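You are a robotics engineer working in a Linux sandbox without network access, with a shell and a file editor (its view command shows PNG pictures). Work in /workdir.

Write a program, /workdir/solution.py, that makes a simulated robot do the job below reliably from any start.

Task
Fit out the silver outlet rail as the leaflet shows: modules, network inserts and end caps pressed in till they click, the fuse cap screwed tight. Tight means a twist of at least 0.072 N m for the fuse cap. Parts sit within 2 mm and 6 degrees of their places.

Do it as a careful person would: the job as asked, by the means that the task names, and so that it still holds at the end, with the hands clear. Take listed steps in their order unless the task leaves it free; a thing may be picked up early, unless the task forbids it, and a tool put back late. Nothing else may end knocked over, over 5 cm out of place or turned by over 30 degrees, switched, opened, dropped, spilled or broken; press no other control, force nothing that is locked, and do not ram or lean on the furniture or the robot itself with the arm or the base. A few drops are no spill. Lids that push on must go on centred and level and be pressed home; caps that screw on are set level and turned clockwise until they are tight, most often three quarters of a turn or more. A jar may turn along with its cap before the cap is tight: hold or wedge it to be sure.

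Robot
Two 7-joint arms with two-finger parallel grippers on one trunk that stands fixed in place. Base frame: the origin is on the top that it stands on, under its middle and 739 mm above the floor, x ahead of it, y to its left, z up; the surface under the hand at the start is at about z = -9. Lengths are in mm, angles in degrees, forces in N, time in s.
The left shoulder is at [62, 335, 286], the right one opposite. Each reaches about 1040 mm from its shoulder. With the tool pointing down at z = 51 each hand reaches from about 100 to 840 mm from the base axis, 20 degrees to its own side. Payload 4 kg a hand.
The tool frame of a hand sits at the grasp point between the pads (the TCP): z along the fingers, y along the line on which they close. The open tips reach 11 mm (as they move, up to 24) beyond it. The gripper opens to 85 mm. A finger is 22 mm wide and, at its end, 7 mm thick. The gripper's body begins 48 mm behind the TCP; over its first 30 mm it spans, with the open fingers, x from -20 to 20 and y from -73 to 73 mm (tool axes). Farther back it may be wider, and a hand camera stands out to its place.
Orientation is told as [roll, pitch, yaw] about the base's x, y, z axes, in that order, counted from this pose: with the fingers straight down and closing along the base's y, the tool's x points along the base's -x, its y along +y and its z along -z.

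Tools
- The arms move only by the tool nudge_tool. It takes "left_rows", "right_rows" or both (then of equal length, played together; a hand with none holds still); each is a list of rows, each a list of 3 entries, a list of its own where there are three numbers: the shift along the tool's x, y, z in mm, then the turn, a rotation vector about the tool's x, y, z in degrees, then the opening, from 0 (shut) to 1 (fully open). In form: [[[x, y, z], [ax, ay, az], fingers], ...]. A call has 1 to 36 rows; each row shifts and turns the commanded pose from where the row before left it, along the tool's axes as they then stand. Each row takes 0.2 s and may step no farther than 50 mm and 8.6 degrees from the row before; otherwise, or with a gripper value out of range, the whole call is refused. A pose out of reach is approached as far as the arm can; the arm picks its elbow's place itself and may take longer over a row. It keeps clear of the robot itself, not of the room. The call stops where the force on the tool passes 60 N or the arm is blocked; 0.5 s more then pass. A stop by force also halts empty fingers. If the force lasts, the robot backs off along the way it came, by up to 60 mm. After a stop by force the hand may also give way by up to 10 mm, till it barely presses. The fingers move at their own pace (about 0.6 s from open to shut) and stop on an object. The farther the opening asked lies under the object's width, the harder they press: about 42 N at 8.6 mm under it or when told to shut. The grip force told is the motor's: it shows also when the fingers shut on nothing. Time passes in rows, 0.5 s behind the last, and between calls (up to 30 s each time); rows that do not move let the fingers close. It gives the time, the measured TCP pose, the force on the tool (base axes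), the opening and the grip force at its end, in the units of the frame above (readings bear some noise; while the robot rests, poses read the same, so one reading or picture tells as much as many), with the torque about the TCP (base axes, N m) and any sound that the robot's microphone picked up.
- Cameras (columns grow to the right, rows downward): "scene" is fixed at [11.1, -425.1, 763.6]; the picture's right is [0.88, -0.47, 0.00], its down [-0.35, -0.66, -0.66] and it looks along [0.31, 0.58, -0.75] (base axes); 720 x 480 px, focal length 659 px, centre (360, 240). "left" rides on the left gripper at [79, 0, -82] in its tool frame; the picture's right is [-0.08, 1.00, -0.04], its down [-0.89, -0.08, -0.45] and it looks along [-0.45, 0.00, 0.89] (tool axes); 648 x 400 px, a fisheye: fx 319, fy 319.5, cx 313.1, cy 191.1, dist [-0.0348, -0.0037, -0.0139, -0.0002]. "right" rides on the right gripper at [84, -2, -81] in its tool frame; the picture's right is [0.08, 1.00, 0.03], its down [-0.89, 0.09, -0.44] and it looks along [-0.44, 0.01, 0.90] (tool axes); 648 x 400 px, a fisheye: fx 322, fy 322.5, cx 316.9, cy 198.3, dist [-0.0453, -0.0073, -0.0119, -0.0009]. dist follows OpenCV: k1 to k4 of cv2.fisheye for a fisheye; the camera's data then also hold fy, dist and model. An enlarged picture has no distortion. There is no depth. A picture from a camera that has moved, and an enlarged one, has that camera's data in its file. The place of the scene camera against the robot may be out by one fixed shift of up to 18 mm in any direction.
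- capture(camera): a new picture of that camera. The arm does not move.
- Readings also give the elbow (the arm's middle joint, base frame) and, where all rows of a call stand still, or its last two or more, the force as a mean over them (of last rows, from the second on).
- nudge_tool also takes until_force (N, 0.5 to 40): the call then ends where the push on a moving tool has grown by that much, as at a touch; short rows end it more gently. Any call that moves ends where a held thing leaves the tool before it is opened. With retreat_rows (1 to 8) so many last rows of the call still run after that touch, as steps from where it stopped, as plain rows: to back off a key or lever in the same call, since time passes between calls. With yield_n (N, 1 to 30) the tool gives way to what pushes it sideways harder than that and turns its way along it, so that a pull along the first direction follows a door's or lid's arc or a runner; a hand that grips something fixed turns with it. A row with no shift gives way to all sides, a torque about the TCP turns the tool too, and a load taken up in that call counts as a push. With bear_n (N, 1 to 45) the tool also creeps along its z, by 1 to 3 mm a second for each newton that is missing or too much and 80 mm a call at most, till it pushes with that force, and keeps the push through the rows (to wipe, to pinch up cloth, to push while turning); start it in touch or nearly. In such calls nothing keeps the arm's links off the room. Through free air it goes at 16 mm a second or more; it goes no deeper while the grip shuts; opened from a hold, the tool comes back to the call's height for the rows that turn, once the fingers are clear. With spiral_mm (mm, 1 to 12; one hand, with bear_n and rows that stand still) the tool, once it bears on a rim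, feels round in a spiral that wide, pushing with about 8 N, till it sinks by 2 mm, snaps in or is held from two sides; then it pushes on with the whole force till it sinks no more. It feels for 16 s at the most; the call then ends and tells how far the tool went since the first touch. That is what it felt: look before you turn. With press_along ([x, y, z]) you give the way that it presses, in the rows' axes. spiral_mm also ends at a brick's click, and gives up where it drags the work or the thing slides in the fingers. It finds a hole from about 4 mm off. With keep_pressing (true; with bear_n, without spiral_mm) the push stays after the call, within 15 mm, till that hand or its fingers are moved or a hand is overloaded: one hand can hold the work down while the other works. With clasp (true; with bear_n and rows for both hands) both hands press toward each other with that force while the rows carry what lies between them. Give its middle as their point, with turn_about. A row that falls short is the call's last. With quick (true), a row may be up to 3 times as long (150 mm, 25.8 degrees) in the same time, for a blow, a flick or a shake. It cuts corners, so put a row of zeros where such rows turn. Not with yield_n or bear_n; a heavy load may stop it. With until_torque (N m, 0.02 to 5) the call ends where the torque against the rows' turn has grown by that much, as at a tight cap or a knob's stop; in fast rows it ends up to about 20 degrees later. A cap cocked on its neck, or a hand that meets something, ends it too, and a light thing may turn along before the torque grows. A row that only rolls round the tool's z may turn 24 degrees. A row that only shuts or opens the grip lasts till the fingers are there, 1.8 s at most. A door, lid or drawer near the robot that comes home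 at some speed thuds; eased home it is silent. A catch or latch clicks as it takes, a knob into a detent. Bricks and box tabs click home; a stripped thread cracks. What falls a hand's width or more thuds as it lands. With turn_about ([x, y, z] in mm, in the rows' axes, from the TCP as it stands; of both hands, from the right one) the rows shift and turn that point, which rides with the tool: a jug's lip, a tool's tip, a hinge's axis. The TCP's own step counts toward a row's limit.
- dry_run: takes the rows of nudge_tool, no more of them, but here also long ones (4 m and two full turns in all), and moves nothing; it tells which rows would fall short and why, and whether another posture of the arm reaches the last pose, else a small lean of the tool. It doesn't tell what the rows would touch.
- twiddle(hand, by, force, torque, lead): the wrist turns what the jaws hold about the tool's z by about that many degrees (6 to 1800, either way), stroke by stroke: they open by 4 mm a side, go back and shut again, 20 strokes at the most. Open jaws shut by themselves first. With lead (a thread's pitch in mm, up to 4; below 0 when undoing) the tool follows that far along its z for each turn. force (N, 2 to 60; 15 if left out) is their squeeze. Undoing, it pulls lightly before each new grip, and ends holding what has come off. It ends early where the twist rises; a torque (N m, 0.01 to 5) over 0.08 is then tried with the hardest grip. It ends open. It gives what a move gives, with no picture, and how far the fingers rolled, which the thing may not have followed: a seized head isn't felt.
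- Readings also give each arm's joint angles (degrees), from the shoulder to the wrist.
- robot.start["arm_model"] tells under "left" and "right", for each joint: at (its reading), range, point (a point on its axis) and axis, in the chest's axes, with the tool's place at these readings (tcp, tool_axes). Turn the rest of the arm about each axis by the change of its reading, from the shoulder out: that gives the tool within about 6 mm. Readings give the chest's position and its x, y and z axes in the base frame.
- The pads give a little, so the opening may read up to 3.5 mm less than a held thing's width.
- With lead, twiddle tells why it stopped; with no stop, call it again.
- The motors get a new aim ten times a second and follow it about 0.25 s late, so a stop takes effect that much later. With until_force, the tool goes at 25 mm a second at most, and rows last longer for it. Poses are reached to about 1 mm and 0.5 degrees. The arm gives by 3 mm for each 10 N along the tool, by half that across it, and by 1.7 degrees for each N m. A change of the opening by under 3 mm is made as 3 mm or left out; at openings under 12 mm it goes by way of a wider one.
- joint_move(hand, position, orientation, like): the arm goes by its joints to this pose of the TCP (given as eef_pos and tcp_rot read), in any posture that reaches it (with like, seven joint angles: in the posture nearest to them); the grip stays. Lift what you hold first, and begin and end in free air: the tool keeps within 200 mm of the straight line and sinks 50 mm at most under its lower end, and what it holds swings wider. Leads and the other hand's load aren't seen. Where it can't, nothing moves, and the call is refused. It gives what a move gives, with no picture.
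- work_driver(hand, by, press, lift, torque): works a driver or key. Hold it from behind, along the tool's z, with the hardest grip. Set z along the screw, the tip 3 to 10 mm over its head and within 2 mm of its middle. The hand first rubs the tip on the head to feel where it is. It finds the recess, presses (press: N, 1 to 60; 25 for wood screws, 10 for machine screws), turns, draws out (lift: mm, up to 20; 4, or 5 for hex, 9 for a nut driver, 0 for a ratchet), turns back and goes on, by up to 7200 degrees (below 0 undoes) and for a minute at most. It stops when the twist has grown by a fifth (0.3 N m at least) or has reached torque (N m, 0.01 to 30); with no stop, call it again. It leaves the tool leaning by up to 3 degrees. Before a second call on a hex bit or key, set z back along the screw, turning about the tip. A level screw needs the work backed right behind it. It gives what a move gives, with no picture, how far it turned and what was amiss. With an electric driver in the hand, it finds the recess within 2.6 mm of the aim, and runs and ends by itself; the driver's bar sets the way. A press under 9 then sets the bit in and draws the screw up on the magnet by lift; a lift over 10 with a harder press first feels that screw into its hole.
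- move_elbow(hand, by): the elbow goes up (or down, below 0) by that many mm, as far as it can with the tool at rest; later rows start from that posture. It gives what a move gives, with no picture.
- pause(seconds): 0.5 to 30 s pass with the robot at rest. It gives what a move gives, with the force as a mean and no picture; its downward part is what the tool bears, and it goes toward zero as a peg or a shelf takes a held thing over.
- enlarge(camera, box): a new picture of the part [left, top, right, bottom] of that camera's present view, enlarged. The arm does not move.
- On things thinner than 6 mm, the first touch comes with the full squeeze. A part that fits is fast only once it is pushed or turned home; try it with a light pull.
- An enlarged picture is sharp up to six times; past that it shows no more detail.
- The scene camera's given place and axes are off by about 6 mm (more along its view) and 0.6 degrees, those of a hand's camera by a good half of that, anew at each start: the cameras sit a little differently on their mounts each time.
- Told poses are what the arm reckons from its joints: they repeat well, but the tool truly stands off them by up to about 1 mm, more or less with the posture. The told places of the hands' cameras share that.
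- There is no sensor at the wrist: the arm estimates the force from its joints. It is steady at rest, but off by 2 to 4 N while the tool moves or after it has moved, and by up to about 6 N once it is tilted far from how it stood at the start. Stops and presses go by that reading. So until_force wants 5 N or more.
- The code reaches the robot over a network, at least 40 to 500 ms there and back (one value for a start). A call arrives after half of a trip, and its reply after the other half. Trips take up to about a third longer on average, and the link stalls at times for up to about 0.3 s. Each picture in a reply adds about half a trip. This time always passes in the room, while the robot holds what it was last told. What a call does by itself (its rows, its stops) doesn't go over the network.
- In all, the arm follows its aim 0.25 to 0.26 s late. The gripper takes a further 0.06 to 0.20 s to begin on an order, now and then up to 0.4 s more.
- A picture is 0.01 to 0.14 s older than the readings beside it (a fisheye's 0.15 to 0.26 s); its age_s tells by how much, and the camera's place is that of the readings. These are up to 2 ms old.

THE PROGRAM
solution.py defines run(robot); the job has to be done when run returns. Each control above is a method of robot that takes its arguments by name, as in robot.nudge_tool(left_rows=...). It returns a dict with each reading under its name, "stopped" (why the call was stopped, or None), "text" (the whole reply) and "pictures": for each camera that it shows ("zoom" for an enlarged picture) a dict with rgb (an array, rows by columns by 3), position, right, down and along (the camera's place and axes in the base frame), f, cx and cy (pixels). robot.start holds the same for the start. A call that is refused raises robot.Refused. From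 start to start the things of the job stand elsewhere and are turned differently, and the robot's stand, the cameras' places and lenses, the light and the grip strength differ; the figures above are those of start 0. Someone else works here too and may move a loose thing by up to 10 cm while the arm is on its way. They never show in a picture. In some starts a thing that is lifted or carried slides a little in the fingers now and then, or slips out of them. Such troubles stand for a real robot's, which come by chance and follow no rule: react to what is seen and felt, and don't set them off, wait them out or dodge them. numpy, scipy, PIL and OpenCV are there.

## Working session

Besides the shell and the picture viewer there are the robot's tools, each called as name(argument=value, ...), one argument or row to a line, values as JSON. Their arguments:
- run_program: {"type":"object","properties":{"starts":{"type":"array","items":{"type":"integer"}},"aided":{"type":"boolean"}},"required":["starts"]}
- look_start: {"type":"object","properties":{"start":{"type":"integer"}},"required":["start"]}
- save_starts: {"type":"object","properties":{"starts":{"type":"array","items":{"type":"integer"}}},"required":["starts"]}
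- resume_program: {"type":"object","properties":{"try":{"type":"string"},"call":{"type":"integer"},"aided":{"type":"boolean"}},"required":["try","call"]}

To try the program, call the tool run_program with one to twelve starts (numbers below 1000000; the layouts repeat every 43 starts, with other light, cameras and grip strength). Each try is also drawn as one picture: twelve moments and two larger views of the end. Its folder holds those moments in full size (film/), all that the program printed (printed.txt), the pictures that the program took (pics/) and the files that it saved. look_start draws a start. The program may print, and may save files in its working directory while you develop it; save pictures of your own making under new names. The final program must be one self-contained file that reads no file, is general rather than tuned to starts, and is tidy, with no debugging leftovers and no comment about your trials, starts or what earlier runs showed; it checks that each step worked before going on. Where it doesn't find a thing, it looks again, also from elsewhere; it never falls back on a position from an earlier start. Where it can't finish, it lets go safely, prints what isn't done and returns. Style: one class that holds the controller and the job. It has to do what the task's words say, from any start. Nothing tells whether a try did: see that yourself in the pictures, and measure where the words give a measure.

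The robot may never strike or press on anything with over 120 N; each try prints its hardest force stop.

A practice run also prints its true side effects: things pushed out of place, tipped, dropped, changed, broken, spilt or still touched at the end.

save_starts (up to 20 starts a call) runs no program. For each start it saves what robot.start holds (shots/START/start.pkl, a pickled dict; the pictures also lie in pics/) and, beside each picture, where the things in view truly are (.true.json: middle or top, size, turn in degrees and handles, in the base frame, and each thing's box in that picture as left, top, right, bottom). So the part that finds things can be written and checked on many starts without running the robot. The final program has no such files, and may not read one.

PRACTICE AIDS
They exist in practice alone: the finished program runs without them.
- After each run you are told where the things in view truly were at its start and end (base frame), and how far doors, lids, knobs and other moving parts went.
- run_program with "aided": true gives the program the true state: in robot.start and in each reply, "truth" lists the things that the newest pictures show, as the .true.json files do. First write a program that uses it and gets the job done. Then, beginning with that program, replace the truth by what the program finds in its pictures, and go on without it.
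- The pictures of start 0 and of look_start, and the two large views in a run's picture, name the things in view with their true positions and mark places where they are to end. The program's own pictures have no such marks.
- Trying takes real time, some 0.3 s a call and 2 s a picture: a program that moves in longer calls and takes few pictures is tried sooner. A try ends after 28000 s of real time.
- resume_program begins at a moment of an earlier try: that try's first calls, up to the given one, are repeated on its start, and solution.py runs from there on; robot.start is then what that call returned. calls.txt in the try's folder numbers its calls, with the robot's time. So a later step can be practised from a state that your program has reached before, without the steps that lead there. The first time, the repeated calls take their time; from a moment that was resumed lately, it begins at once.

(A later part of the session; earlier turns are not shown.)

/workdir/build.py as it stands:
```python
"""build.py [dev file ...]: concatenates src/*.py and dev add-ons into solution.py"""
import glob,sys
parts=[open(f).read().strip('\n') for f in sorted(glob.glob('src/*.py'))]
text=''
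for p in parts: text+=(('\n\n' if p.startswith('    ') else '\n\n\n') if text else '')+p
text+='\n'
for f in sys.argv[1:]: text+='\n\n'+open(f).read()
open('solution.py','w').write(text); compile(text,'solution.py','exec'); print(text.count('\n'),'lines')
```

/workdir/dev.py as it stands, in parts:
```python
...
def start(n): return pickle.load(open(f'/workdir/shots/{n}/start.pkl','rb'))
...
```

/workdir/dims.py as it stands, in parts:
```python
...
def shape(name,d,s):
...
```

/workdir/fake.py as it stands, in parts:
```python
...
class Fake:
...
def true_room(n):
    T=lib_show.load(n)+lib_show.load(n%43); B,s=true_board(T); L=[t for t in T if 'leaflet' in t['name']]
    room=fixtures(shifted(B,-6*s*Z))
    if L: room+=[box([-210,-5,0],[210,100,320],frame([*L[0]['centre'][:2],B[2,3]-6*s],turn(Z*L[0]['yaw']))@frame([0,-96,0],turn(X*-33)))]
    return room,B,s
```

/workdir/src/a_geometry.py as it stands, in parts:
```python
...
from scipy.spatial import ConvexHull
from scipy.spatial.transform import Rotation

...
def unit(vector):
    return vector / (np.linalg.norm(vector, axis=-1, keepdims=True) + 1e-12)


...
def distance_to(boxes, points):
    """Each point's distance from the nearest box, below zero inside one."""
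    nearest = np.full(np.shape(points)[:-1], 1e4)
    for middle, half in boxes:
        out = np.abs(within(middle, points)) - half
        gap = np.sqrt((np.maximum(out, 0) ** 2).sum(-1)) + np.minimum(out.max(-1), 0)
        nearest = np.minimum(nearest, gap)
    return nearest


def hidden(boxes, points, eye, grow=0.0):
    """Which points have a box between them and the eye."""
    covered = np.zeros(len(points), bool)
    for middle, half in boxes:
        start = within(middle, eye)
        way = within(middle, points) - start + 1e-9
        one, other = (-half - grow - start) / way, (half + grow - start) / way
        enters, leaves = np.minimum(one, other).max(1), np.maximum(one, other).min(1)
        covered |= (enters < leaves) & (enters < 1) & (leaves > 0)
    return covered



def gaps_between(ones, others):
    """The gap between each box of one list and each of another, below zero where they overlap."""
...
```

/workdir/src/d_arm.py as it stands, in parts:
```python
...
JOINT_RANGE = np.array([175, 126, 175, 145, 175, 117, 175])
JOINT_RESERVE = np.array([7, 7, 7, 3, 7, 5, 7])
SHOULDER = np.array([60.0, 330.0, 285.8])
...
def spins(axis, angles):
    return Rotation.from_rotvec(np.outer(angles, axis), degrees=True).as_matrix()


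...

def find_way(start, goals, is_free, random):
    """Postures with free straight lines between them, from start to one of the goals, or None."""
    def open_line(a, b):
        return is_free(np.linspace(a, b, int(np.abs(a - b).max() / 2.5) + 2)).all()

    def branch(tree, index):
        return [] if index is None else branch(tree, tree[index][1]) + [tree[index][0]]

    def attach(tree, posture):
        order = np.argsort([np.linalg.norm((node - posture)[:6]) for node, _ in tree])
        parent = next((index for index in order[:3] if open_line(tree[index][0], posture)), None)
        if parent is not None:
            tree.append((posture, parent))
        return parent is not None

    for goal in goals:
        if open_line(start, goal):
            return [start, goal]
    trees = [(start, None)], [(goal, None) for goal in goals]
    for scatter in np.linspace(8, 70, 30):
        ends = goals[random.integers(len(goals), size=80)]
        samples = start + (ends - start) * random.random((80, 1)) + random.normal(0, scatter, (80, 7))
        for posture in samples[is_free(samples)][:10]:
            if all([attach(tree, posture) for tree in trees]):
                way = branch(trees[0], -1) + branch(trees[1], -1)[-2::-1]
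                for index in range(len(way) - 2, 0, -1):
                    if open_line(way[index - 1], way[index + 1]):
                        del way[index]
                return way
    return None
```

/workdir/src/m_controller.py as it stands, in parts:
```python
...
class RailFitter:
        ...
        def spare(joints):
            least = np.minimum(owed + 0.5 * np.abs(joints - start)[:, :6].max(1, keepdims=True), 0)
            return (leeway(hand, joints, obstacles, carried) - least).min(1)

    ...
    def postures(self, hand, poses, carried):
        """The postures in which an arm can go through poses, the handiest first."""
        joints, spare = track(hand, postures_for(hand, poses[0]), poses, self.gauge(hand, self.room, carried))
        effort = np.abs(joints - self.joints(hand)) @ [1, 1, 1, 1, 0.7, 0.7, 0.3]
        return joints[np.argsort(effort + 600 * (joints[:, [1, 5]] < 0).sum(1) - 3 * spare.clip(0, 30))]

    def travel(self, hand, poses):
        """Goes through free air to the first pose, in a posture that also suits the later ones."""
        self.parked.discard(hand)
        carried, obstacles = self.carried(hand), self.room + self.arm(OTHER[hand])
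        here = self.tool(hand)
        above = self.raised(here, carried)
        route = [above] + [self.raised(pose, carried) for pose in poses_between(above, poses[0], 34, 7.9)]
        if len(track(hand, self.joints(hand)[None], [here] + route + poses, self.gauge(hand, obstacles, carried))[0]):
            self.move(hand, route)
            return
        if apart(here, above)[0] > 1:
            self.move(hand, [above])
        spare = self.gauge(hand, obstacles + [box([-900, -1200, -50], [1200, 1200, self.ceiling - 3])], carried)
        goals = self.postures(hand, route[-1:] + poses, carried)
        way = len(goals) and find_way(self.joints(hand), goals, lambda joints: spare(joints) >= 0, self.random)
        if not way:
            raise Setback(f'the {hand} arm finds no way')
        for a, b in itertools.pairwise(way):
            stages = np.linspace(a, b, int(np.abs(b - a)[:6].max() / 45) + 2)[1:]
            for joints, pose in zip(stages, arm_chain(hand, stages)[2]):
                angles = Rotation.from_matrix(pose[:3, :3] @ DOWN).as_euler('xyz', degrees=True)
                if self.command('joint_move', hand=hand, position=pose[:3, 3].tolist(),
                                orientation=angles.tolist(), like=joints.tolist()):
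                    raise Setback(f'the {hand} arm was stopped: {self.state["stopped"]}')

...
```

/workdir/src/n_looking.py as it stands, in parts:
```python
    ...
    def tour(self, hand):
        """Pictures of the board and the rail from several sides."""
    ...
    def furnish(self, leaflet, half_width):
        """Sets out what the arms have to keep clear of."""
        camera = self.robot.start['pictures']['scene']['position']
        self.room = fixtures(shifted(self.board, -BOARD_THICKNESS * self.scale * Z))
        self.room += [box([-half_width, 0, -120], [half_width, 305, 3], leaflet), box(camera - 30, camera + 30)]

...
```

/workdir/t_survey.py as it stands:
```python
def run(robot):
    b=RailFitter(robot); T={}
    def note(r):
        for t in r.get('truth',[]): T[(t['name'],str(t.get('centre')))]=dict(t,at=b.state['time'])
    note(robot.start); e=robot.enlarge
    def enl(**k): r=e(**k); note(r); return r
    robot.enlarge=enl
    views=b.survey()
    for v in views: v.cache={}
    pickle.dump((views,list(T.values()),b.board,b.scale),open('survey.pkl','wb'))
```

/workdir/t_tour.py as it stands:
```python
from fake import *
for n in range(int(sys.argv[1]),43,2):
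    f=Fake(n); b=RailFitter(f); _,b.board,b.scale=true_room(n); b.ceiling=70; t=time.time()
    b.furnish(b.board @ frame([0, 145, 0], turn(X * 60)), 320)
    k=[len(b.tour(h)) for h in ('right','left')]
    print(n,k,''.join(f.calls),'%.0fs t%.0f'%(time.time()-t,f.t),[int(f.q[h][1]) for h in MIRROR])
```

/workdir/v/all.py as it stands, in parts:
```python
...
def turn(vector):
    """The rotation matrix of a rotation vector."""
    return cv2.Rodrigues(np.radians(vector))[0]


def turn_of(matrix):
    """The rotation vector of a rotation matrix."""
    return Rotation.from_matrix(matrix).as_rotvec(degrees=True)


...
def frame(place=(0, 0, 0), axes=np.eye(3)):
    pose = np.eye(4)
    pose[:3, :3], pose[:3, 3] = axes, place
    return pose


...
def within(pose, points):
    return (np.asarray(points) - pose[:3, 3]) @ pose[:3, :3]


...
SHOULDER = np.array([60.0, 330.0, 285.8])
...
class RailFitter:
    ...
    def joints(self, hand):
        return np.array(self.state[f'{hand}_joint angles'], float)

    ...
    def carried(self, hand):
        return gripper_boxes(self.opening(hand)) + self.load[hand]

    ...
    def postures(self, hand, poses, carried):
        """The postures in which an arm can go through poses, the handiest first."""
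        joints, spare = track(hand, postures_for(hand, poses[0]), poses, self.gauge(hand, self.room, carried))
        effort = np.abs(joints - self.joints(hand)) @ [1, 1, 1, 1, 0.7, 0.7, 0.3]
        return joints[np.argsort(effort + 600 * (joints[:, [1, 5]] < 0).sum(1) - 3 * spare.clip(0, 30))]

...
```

```bash
cd /workdir && cat > t_tour2.py <<'E'
from fake import *
n=int(sys.argv[1])
f=Fake(n); b=RailFitter(f); _,b.board,b.scale=true_room(n); b.ceiling=70
print(b.board[:3,3],turn_of(b.board[:3,:3]),'cam',f.start['pictures']['scene']['position'],'shoulders',within(b.board,SHOULDER),within(b.board,SHOULDER*[1,-1,1]))
b.furnish(b.board @ frame([0, 145, 0], turn(X * 60)), 320)
tr=RailFitter.travel
def travel(s,h,p):
    t=time.time()
    try: tr(s,h,p); r='ok'
    except Setback as e: r=str(e); raise
    finally: print(h,within(b.board,p[0][:3,3]).round(),r,s.joints(h).round(),'%.1f'%(time.time()-t), s.postures(h,p,s.carried(h))[:2].round() if r!='ok' else '',flush=True)
RailFitter.travel=travel
k=[len(b.tour(h)) for h in ('right','left')]
E
timeout 70 python t_tour2.py 15 & timeout 70 python t_tour2.py 0 > v/t0.txt; wait; cat v/t0.txt
```

```text
[307.   -97.    -3.16] [  0.   0. -59.] cam [  29.7 -240.9 1023.7] shoulders [-493.22    8.2   288.96] [  72.51 -331.72  288.96]
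left [-510. -150.  230.] the left arm finds no way [-106.  -40.  -76.  112.  -39.   82. -140.] 9.5 [[-120.   43.  141.  136.  -26.   80.   94.]
 [  75.   43. -129.  134.   33.   78.  -40.]]
left [-510. -150.  230.] ok [-108.  -44.   46.  136. -150.  -79.  108.] 3.4 
right [180.  11. 250.] ok [ 17.  10.   9. 107.  -7.  62. -93.] 0.0 
right [ 27. -50.  89.] ok [ 25.  70. -74. 112.  60. 105. 155.] 0.1 
right [  9.  52. 251.] ok [ -10.   44.  -89.  100.   44.   82. -115.] 0.1 
right [ 18. -73. 141.] ok [ -9.  67. -94. 116.  48.  87. -78.] 0.0 
right [158.  60. 251.] ok [ -25.   64. -110.   98.   61.  104.  -40.] 0.0 
right [131. -81. 116.] ok [ -26.   84. -119.  135.   65.  106.    2.] 0.0 
right [510.  -0. 230.] ok [-52.  67. -97.  69.  71. 104.  99.] 0.0 
left [-179.    8.  243.] ok [ -54.  -38.  -74.  116.  -39.   74. -159.] 10.1 
left [-31. -54.  89.] the left arm finds no way [ -54.  -38.  -74.  116.  -39.   74. -159.] 10.8 [[ 44.  72. -48.  53.  24. 103. 143.]
 [ 41.  75. -58.  53.  32. 105. 138.]]
left [-28. -83.  89.] the left arm finds no way [ -54.  -38.  -74.  116.  -39.   74. -159.] 10.5 [[  81.   69.   38.   49.  -29.  110. -168.]
 [  56.   71.  -37.   47.   24.  108.  160.]]
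left [-43. -29.  89.] the left arm finds no way [ -54.  -38.  -74.  116.  -39.   74. -159.] 11.6 [[ 27.  77. -69.  64.  33.  97. 119.]
 [ 29.  73. -59.  65.  26.  94. 125.]]
left [-41. -57.  89.] the left arm finds no way [ -54.  -38.  -74.  116.  -39.   74. -159.] 10.1 [[ 40.  74. -58.  57.  31. 103. 137.]
 [ 43.  71. -48.  57.  24. 101. 142.]]
[292.    45.    -3.34] [  0.   0. -86.] cam [  11.1 -425.1  763.6] shoulders [-300.49 -211.55  289.14] [ 357.9  -257.59  289.14]
left [-510.    0.  230.] ok [  61.  -34.   81.  120. -144.  -70.    4.] 1.0 
right [176.   8. 248.] ok [157. -56.  64. 117.  51.  90. 140.] 0.0 
right [ 26. -54.  89.] the right arm finds no way [157. -56.  64. 117.  51.  90. 140.] 13.1 [[  77.   56.   18.   76.   -4.   89. -161.]
 [  45.   66.  -51.   74.   38.  101.  160.]]
right [ 38. -27.  89.] ok [-105.  -62. -139.   72.  -23.   97. -155.] 11.5 
right [  9.  48. 249.] ok [-109.  -27. -148.   87.  -14.   71.  -93.] 0.0 
right [ 22. -76. 140.] ok [-111.  -33. -152.  104.  -31.   66.  -26.] 0.2 
right [162.  59. 249.] ok [-118.  -15. -143.  103.  -10.   65.   -7.] 0.0 
right [133. -77. 114.] ok [-116.  -18. -164.  131.   -9.   32.   49.] 0.0 
right [510.  -0. 230.] ok [-166.   -8. -131.  117.   -7.   58.  129.] 0.0 
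left [-181.    8.  245.] ok [  92.  -17.   57.  127. -165.  -58.   13.] 0.0 
left [-31. -54.  89.] ok [  49.   50.  -20.   93. -163.  -81.   -6.] 0.2 
left [-13.  52. 246.] ok [  -6.   50.  -96.  100. -130.  -88.   20.] 0.2 
left [-20. -72. 136.] ok [  -2.   76. -102.  116. -124.  -82.   55.] 0.0 
left [-159.   63.  246.] ok [ -24.   67. -122.  113. -125. -107.   85.] 0.0 
left [-128.  -78.  111.] ok [   4.   82. -120.  142. -119. -101.  110.] 0.0 
```

```bash
cd /workdir && python - <<'E'
p='/workdir/src/d_arm.py'; t=open(p).read()
a=t.index('def find_way(')
t=t[:a]+'''def find_way(start, goals, is_free, random):
    """Postures with free straight lines between them, from start to one of the goals, or None.

    Where no single line does, two trees of postures grow toward each other.
    """
    def open_line(a, b):
        line = np.linspace(a, b, int(np.abs(a - b).max() / 2.5) + 2)
        return is_free(line[::6]).all() and is_free(line).all()

    def branch(tree, index):
        return [] if index < 0 else branch(tree, tree.parents[index]) + [tree.nodes[index]]

    def straightened(way):
        if len(way) < 3:
            return way
        ahead = next(index for index in range(len(way) - 1, 0, -1) if index == 1 or open_line(way[0], way[index]))
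        return way[:1] + straightened(way[ahead:])

    for goal in goals:
        if open_line(start, goal):
            return [start, goal]
    trees = [Record(nodes=nodes, parents=[-1] * len(nodes)) for nodes in (start[None], goals)]
    for tree, other in [trees, trees[::-1]] * 250:
        aims = np.vstack([random.choice(other.nodes, 10), random.uniform(-JOINT_RANGE, JOINT_RANGE, (20, 7))])
        aims[:, 3] = np.abs(aims[:, 3])
        nearest = cdist(aims * JOINT_COST, tree.nodes * JOINT_COST).argmin(1)
        lines = np.linspace(tree.nodes[nearest], tree.nodes[nearest] + 36 * unit(aims - tree.nodes[nearest]), 8)[1:]
        grown = is_free(lines.reshape(-1, 7)).reshape(7, -1).all(0)
        if grown.any():
            spans = cdist(lines[-1, grown] * JOINT_COST, other.nodes * JOINT_COST)
            ours, theirs = np.add(np.unravel_index(spans.argmin(), spans.shape), [len(tree.nodes), 0])
            tree.nodes, tree.parents = np.vstack([tree.nodes, lines[-1, grown]]), [*tree.parents, *nearest[grown]]
            if open_line(tree.nodes[ours], other.nodes[theirs]):
                way = branch(tree, ours) + branch(other, theirs)[::-1]
                return straightened(way if tree is trees[0] else way[::-1])
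    return None
'''
t=t.replace("JOINT_RESERVE = ","JOINT_COST = np.array([1, 1, 1, 1, 0.6, 0.6, 0.2])\nJOINT_RESERVE = ")
t=t.replace("""    return Rotation.from_rotvec(np.outer(angles, axis), degrees=True).as_matrix()
""","""    cross, angles = np.cross(np.eye(3), axis), np.radians(angles)[:, None, None]
    return np.eye(3) + np.sin(angles) * cross + (1 - np.cos(angles)) * (cross @ cross)
""")
open(p,'w').write(t)
p='/workdir/src/a_geometry.py'; t=open(p).read()
t=t.replace("from scipy.spatial.transform","from scipy.spatial.distance import cdist\nfrom scipy.spatial.transform")
a=t.index("    nearest = np.full(np.shape"); b=t.index("def hidden(")
t=t[:a]+'''    poses, halves = (np.array(column, np.float32) for column in zip(*boxes))
    axes = poses[:, :3, :3].transpose(2, 0, 1)
    local = axes @ np.float32(points).reshape(-1, 3).T - (axes * poses[:, :3, 3]).sum(2, keepdims=True)
    out = np.abs(local) - halves.T[..., None]
    gaps = np.sqrt(np.square(np.maximum(out, 0)).sum(0)) + np.minimum(out.max(0), 0)
    return gaps.min(0).reshape(np.shape(points)[:-1])


'''+t[b:]
t=t.replace("    return covered\n\n\n\n","    return covered\n\n\n")
open(p,'w').write(t)
p='/workdir/src/m_controller.py'; t=open(p).read()
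t=t.replace("[1, 1, 1, 1, 0.7, 0.7, 0.3]","JOINT_COST")
open(p,'w').write(t)
E
timeout 70 python t_tour2.py 15 & timeout 70 python t_tour2.py 0 > v/t0.txt; wait; cat v/t0.txt
```

```text
[307.   -97.    -3.16] [  0.   0. -59.] cam [  29.7 -240.9 1023.7] shoulders [-493.22    8.2   288.96] [  72.51 -331.72  288.96]
left [-510. -150.  230.] ok [ 29. -62. -35. 134. -31. 101. 126.] 0.2 
right [180.  11. 250.] ok [ 17.  10.   9. 107.  -7.  62. -93.] 0.0 
right [ 27. -50.  89.] ok [  68.   40.    2.  114.   27.   61. -161.] 0.0 
right [  9.  52. 251.] ok [ 29.  15. -15. 101.   4.  64. -74.] 0.0 
right [ 18. -73. 141.] ok [ 19.  26. -25. 116.   6.  59. -22.] 0.0 
right [158.  60. 251.] ok [ -1.  18. -26.  98.   9.  65.  14.] 0.0 
right [131. -81. 116.] ok [-14.  18. -39. 135.  22.  32.  74.] 0.0 
right [510.  -0. 230.] ok [-40.  41. -37.  70.  24.  77. 125.] 0.0 
left [-179.    8.  243.] ok [ -54.  -38.  -74.  116.  -39.   74. -159.] 0.0 
left [-31. -54.  89.] ok [-108.  -68. -141.   53.  145. -109.    4.] 0.7 
left [-11.  50. 244.] ok [-164.  -71.   69.   85.   71.  111.  161.] 0.8 
left [-21. -75. 135.] ok [-166.  -82.   76.  101.   70.   84. -154.] 0.0 
left [-161.   61.  244.] the left arm finds no way [-166.  -82.   76.  101.   70.   84. -154.] 4.5 [[  -5.   49. -101.  109.   47.   86. -127.]
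 [ 114.   25.   88.  112.  -27.   69.  -37.]]
left [-160.   61.  244.] the left arm finds no way [-166.  -82.   76.  101.   70.   84. -154.] 4.6 [[  -5.   49. -101.  109.   47.   86. -107.]
 [  -7.   42.  -95.  109.   43.   80. -101.]]
left [-161.   61.  244.] ok [-72. -33. -88. 109. 146. -75. 133.] 2.2 
left [-130.  -78.  109.] ok [ -88.  -28. -149.  116.  -22.   41.    7.] 0.0 
[292.    45.    -3.34] [  0.   0. -86.] cam [  11.1 -425.1  763.6] shoulders [-300.49 -211.55  289.14] [ 357.9  -257.59  289.14]
left [-510.    0.  230.] ok [ -11.    4.   41.  119.   -3.   58. -126.] 0.1 
right [176.   8. 248.] ok [157. -56.  64. 117.  51.  90. 140.] 0.0 
right [ 26. -54.  89.] ok [-105.  -56. -161.   75.   -3.   89. -159.] 0.6 
right [  9.  48. 249.] ok [-110.  -26. -149.   87.  -14.   71.  -93.] 0.0 
right [ 22. -76. 140.] ok [-111.  -33. -152.  104.  -31.   66.  -26.] 0.0 
right [162.  59. 249.] ok [-118.  -15. -143.  103.  -10.   65.   -7.] 0.0 
right [133. -77. 114.] ok [-116.  -18. -164.  131.   -9.   32.   49.] 0.0 
right [510.  -0. 230.] ok [-166.   -8. -131.  117.   -7.   58.  129.] 0.0 
left [-181.    8.  245.] ok [  23.   -6.    2.  126.   -3.   57. -143.] 0.0 
left [-31. -54.  89.] ok [  74.   49.   20.   94.   -5.   78. -161.] 0.1 
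left [-13.  52. 246.] ok [  53.   15.   12.  102.   -3.   64. -104.] 0.0 
left [-20. -72. 136.] ok [ 68.  26.  33. 119. -33.  59. -23.] 0.0 
left [-159.   63.  246.] ok [ 63.   5.  44. 116.  -4.  61. -12.] 0.0 
left [-128.  -78.  111.] ok [-76. -29. -99. 141. -45.  43.  93.] 0.0 
```

```bash
cd /workdir && python - <<'E'
p='/workdir/src/m_controller.py'; t=open(p).read()
t=t.replace("""        way = len(goals) and find_way(self.joints(hand), goals, lambda joints: spare(joints) >= 0, self.random)
        if not way:
""","""        upright = (goals[:, [1, 5]] > 0).all(1)
        ways = (find_way(self.joints(hand), group, lambda joints: spare(joints) >= 0, self.random)
                for group in (goals[upright], goals) if len(group))
        way = next(filter(None, ways), None)
        if not way:
""")
open(p,'w').write(t)
E
timeout 70 python t_tour2.py 15 | grep left; (python t_tour.py 0 > v/t0.txt & python t_tour.py 1 > v/t1.txt; wait); cat v/t0.txt v/t1.txt | cut -c1-150 | awk '{print $1,$2,$3,$5,$6,$7,$8}' | tr '\n' ';'; python build.py trace.py t_survey.py
```

```text
left [-510. -150.  230.] ok [ 29. -62. -35. 134. -31. 101. 126.] 5.0 
left [-179.    8.  243.] ok [ -54.  -38.  -74.  116.  -39.   74. -159.] 4.5 
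left [-31. -54.  89.] ok [-108.  -68. -141.   53.  145. -109.    4.] 6.3 
left [-11.  50. 244.] ok [-164.  -71.   69.   85. -109. -111.  -19.] 4.5 
left [-21. -75. 135.] ok [-159.  -44.  127.  101.   19.   47. -113.] 4.4 
left [-161.   61.  244.] the left arm finds no way [-159.  -44.  127.  101.   19.   47. -113.] 8.8 [[114.  25.  88. 112. -27.  69. -37.]
left [-160.   61.  244.] ok [-73. -27. -96. 109. 152. -70. 165.] 8.6 
left [-130.  -78.  109.] ok [ -88.  -28. -149.  116.  -22.   41.    7.] 4.6 
0 [6, 6] 5s t102 [46, 8];2 [6, 6] 1s t66 [73, 19];4 [6, 6] 1s t59 [28, 26];6 [6, 6] 1s t69 [19, 13];8 [6, 6] 1s t71 [22, 16];10 [6, 6] 1s t52 [64, 23];12 [6, 6] 1s t81 [74, 65];14 [6, 6] 1s t82 [25, 13];16 [6, 6] 1s t77 [79, 14];18 [6, 6] 1s t107 [78, 14];20 [6, 6] 1s t73 [70, 34];22 [6, 6] 1s t100 [22, 63];24 [6, 6] 1s t72 [22, 2];26 [6, 6] 1s t68 [18, 18];28 [6, 6] 1s t64 [21, 35];30 [6, 6] 1s t69 [11, 5];32 [6, 6] 1s t100 [72, 43];34 [6, 6] 1s t106 [26, 42];36 [6, 6] 1s t63 [20, -6];38 [6, 6] 1s t82 [77, 5];40 [6, 6] 1s t86 [17, 20];42 [6, 6] 1s t99 [83, 45];1 [6, 6] 1s t101 [18, 27];3 [6, 6] 1s t83 [82, 13];5 [6, 6] 1s t65 [75, 37];7 [6, 6] 1s t104 [74, 51];9 [6, 6] 1s t59 [79, 34];11 [6, 6] 1s t55 [19, 11];13 [6, 6] 1s t68 [17, 2];15 [6, 6] 49s t160 [-28, 41];17 [6, 6] 1s t72 [10, 29];19 [6, 6] 1s t61 [30, 47];21 [6, 6] 1s t69 [82, 28];23 [6, 6] 1s t50 [20, 18];25 [6, 6] 5s t66 [32, 21];27 [6, 6] 1s t82 [26, 51];29 [6, 6] 1s t59 [14, 3];31 [6, 6] 1s t62 [73, 14];33 [6, 6] 1s t66 [31, 17];35 [6, 6] 1s t59 [19, 15];37 [6, 6] 1s t82 [73, 42];39 [6, 6] 1s t91 [79, 14];41 [6, 6] 1s t88 [79, 17];987 lines
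```

```bash
cd /workdir && python - <<'E'
p='/workdir/src/m_controller.py'; t=open(p).read()
t=t.replace("""spare(joints) >= 0, self.random)
                for group in (goals[upright], goals) if len(group))""","""spare(joints) >= 0, self.random, rounds)
                for group, rounds in ((goals[upright], 50), (goals, 600)) if len(group))""")
open(p,'w').write(t)
p='/workdir/src/d_arm.py'; t=open(p).read()
t=t.replace("is_free, random):","is_free, random, rounds):").replace("* 250:","* rounds:")
open(p,'w').write(t)
E
timeout 70 python t_tour2.py 15 | grep left;  python build.py trace.py t_survey.py
```

```text
left [-510. -150.  230.] ok [ 29. -62. -35. 134. -31. 101. 126.] 1.2 
left [-179.    8.  243.] ok [ -54.  -38.  -74.  116.  -39.   74. -159.] 1.0 
left [-31. -54.  89.] ok [-108.  -68. -141.   53.  145. -109.    4.] 2.8 
left [-11.  50. 244.] ok [-164.  -71.   69.   85. -109. -111.  -19.] 1.3 
left [-21. -75. 135.] ok [-159.  -44.  127.  101.   19.   47. -113.] 1.0 
left [-161.   61.  244.] ok [-73. -27. -96. 109. -28.  70. -35.] 4.1 
left [-130.  -78.  109.] ok [ -88.  -28. -149.  116.  -22.   41.    7.] 0.9 
987 lines
```

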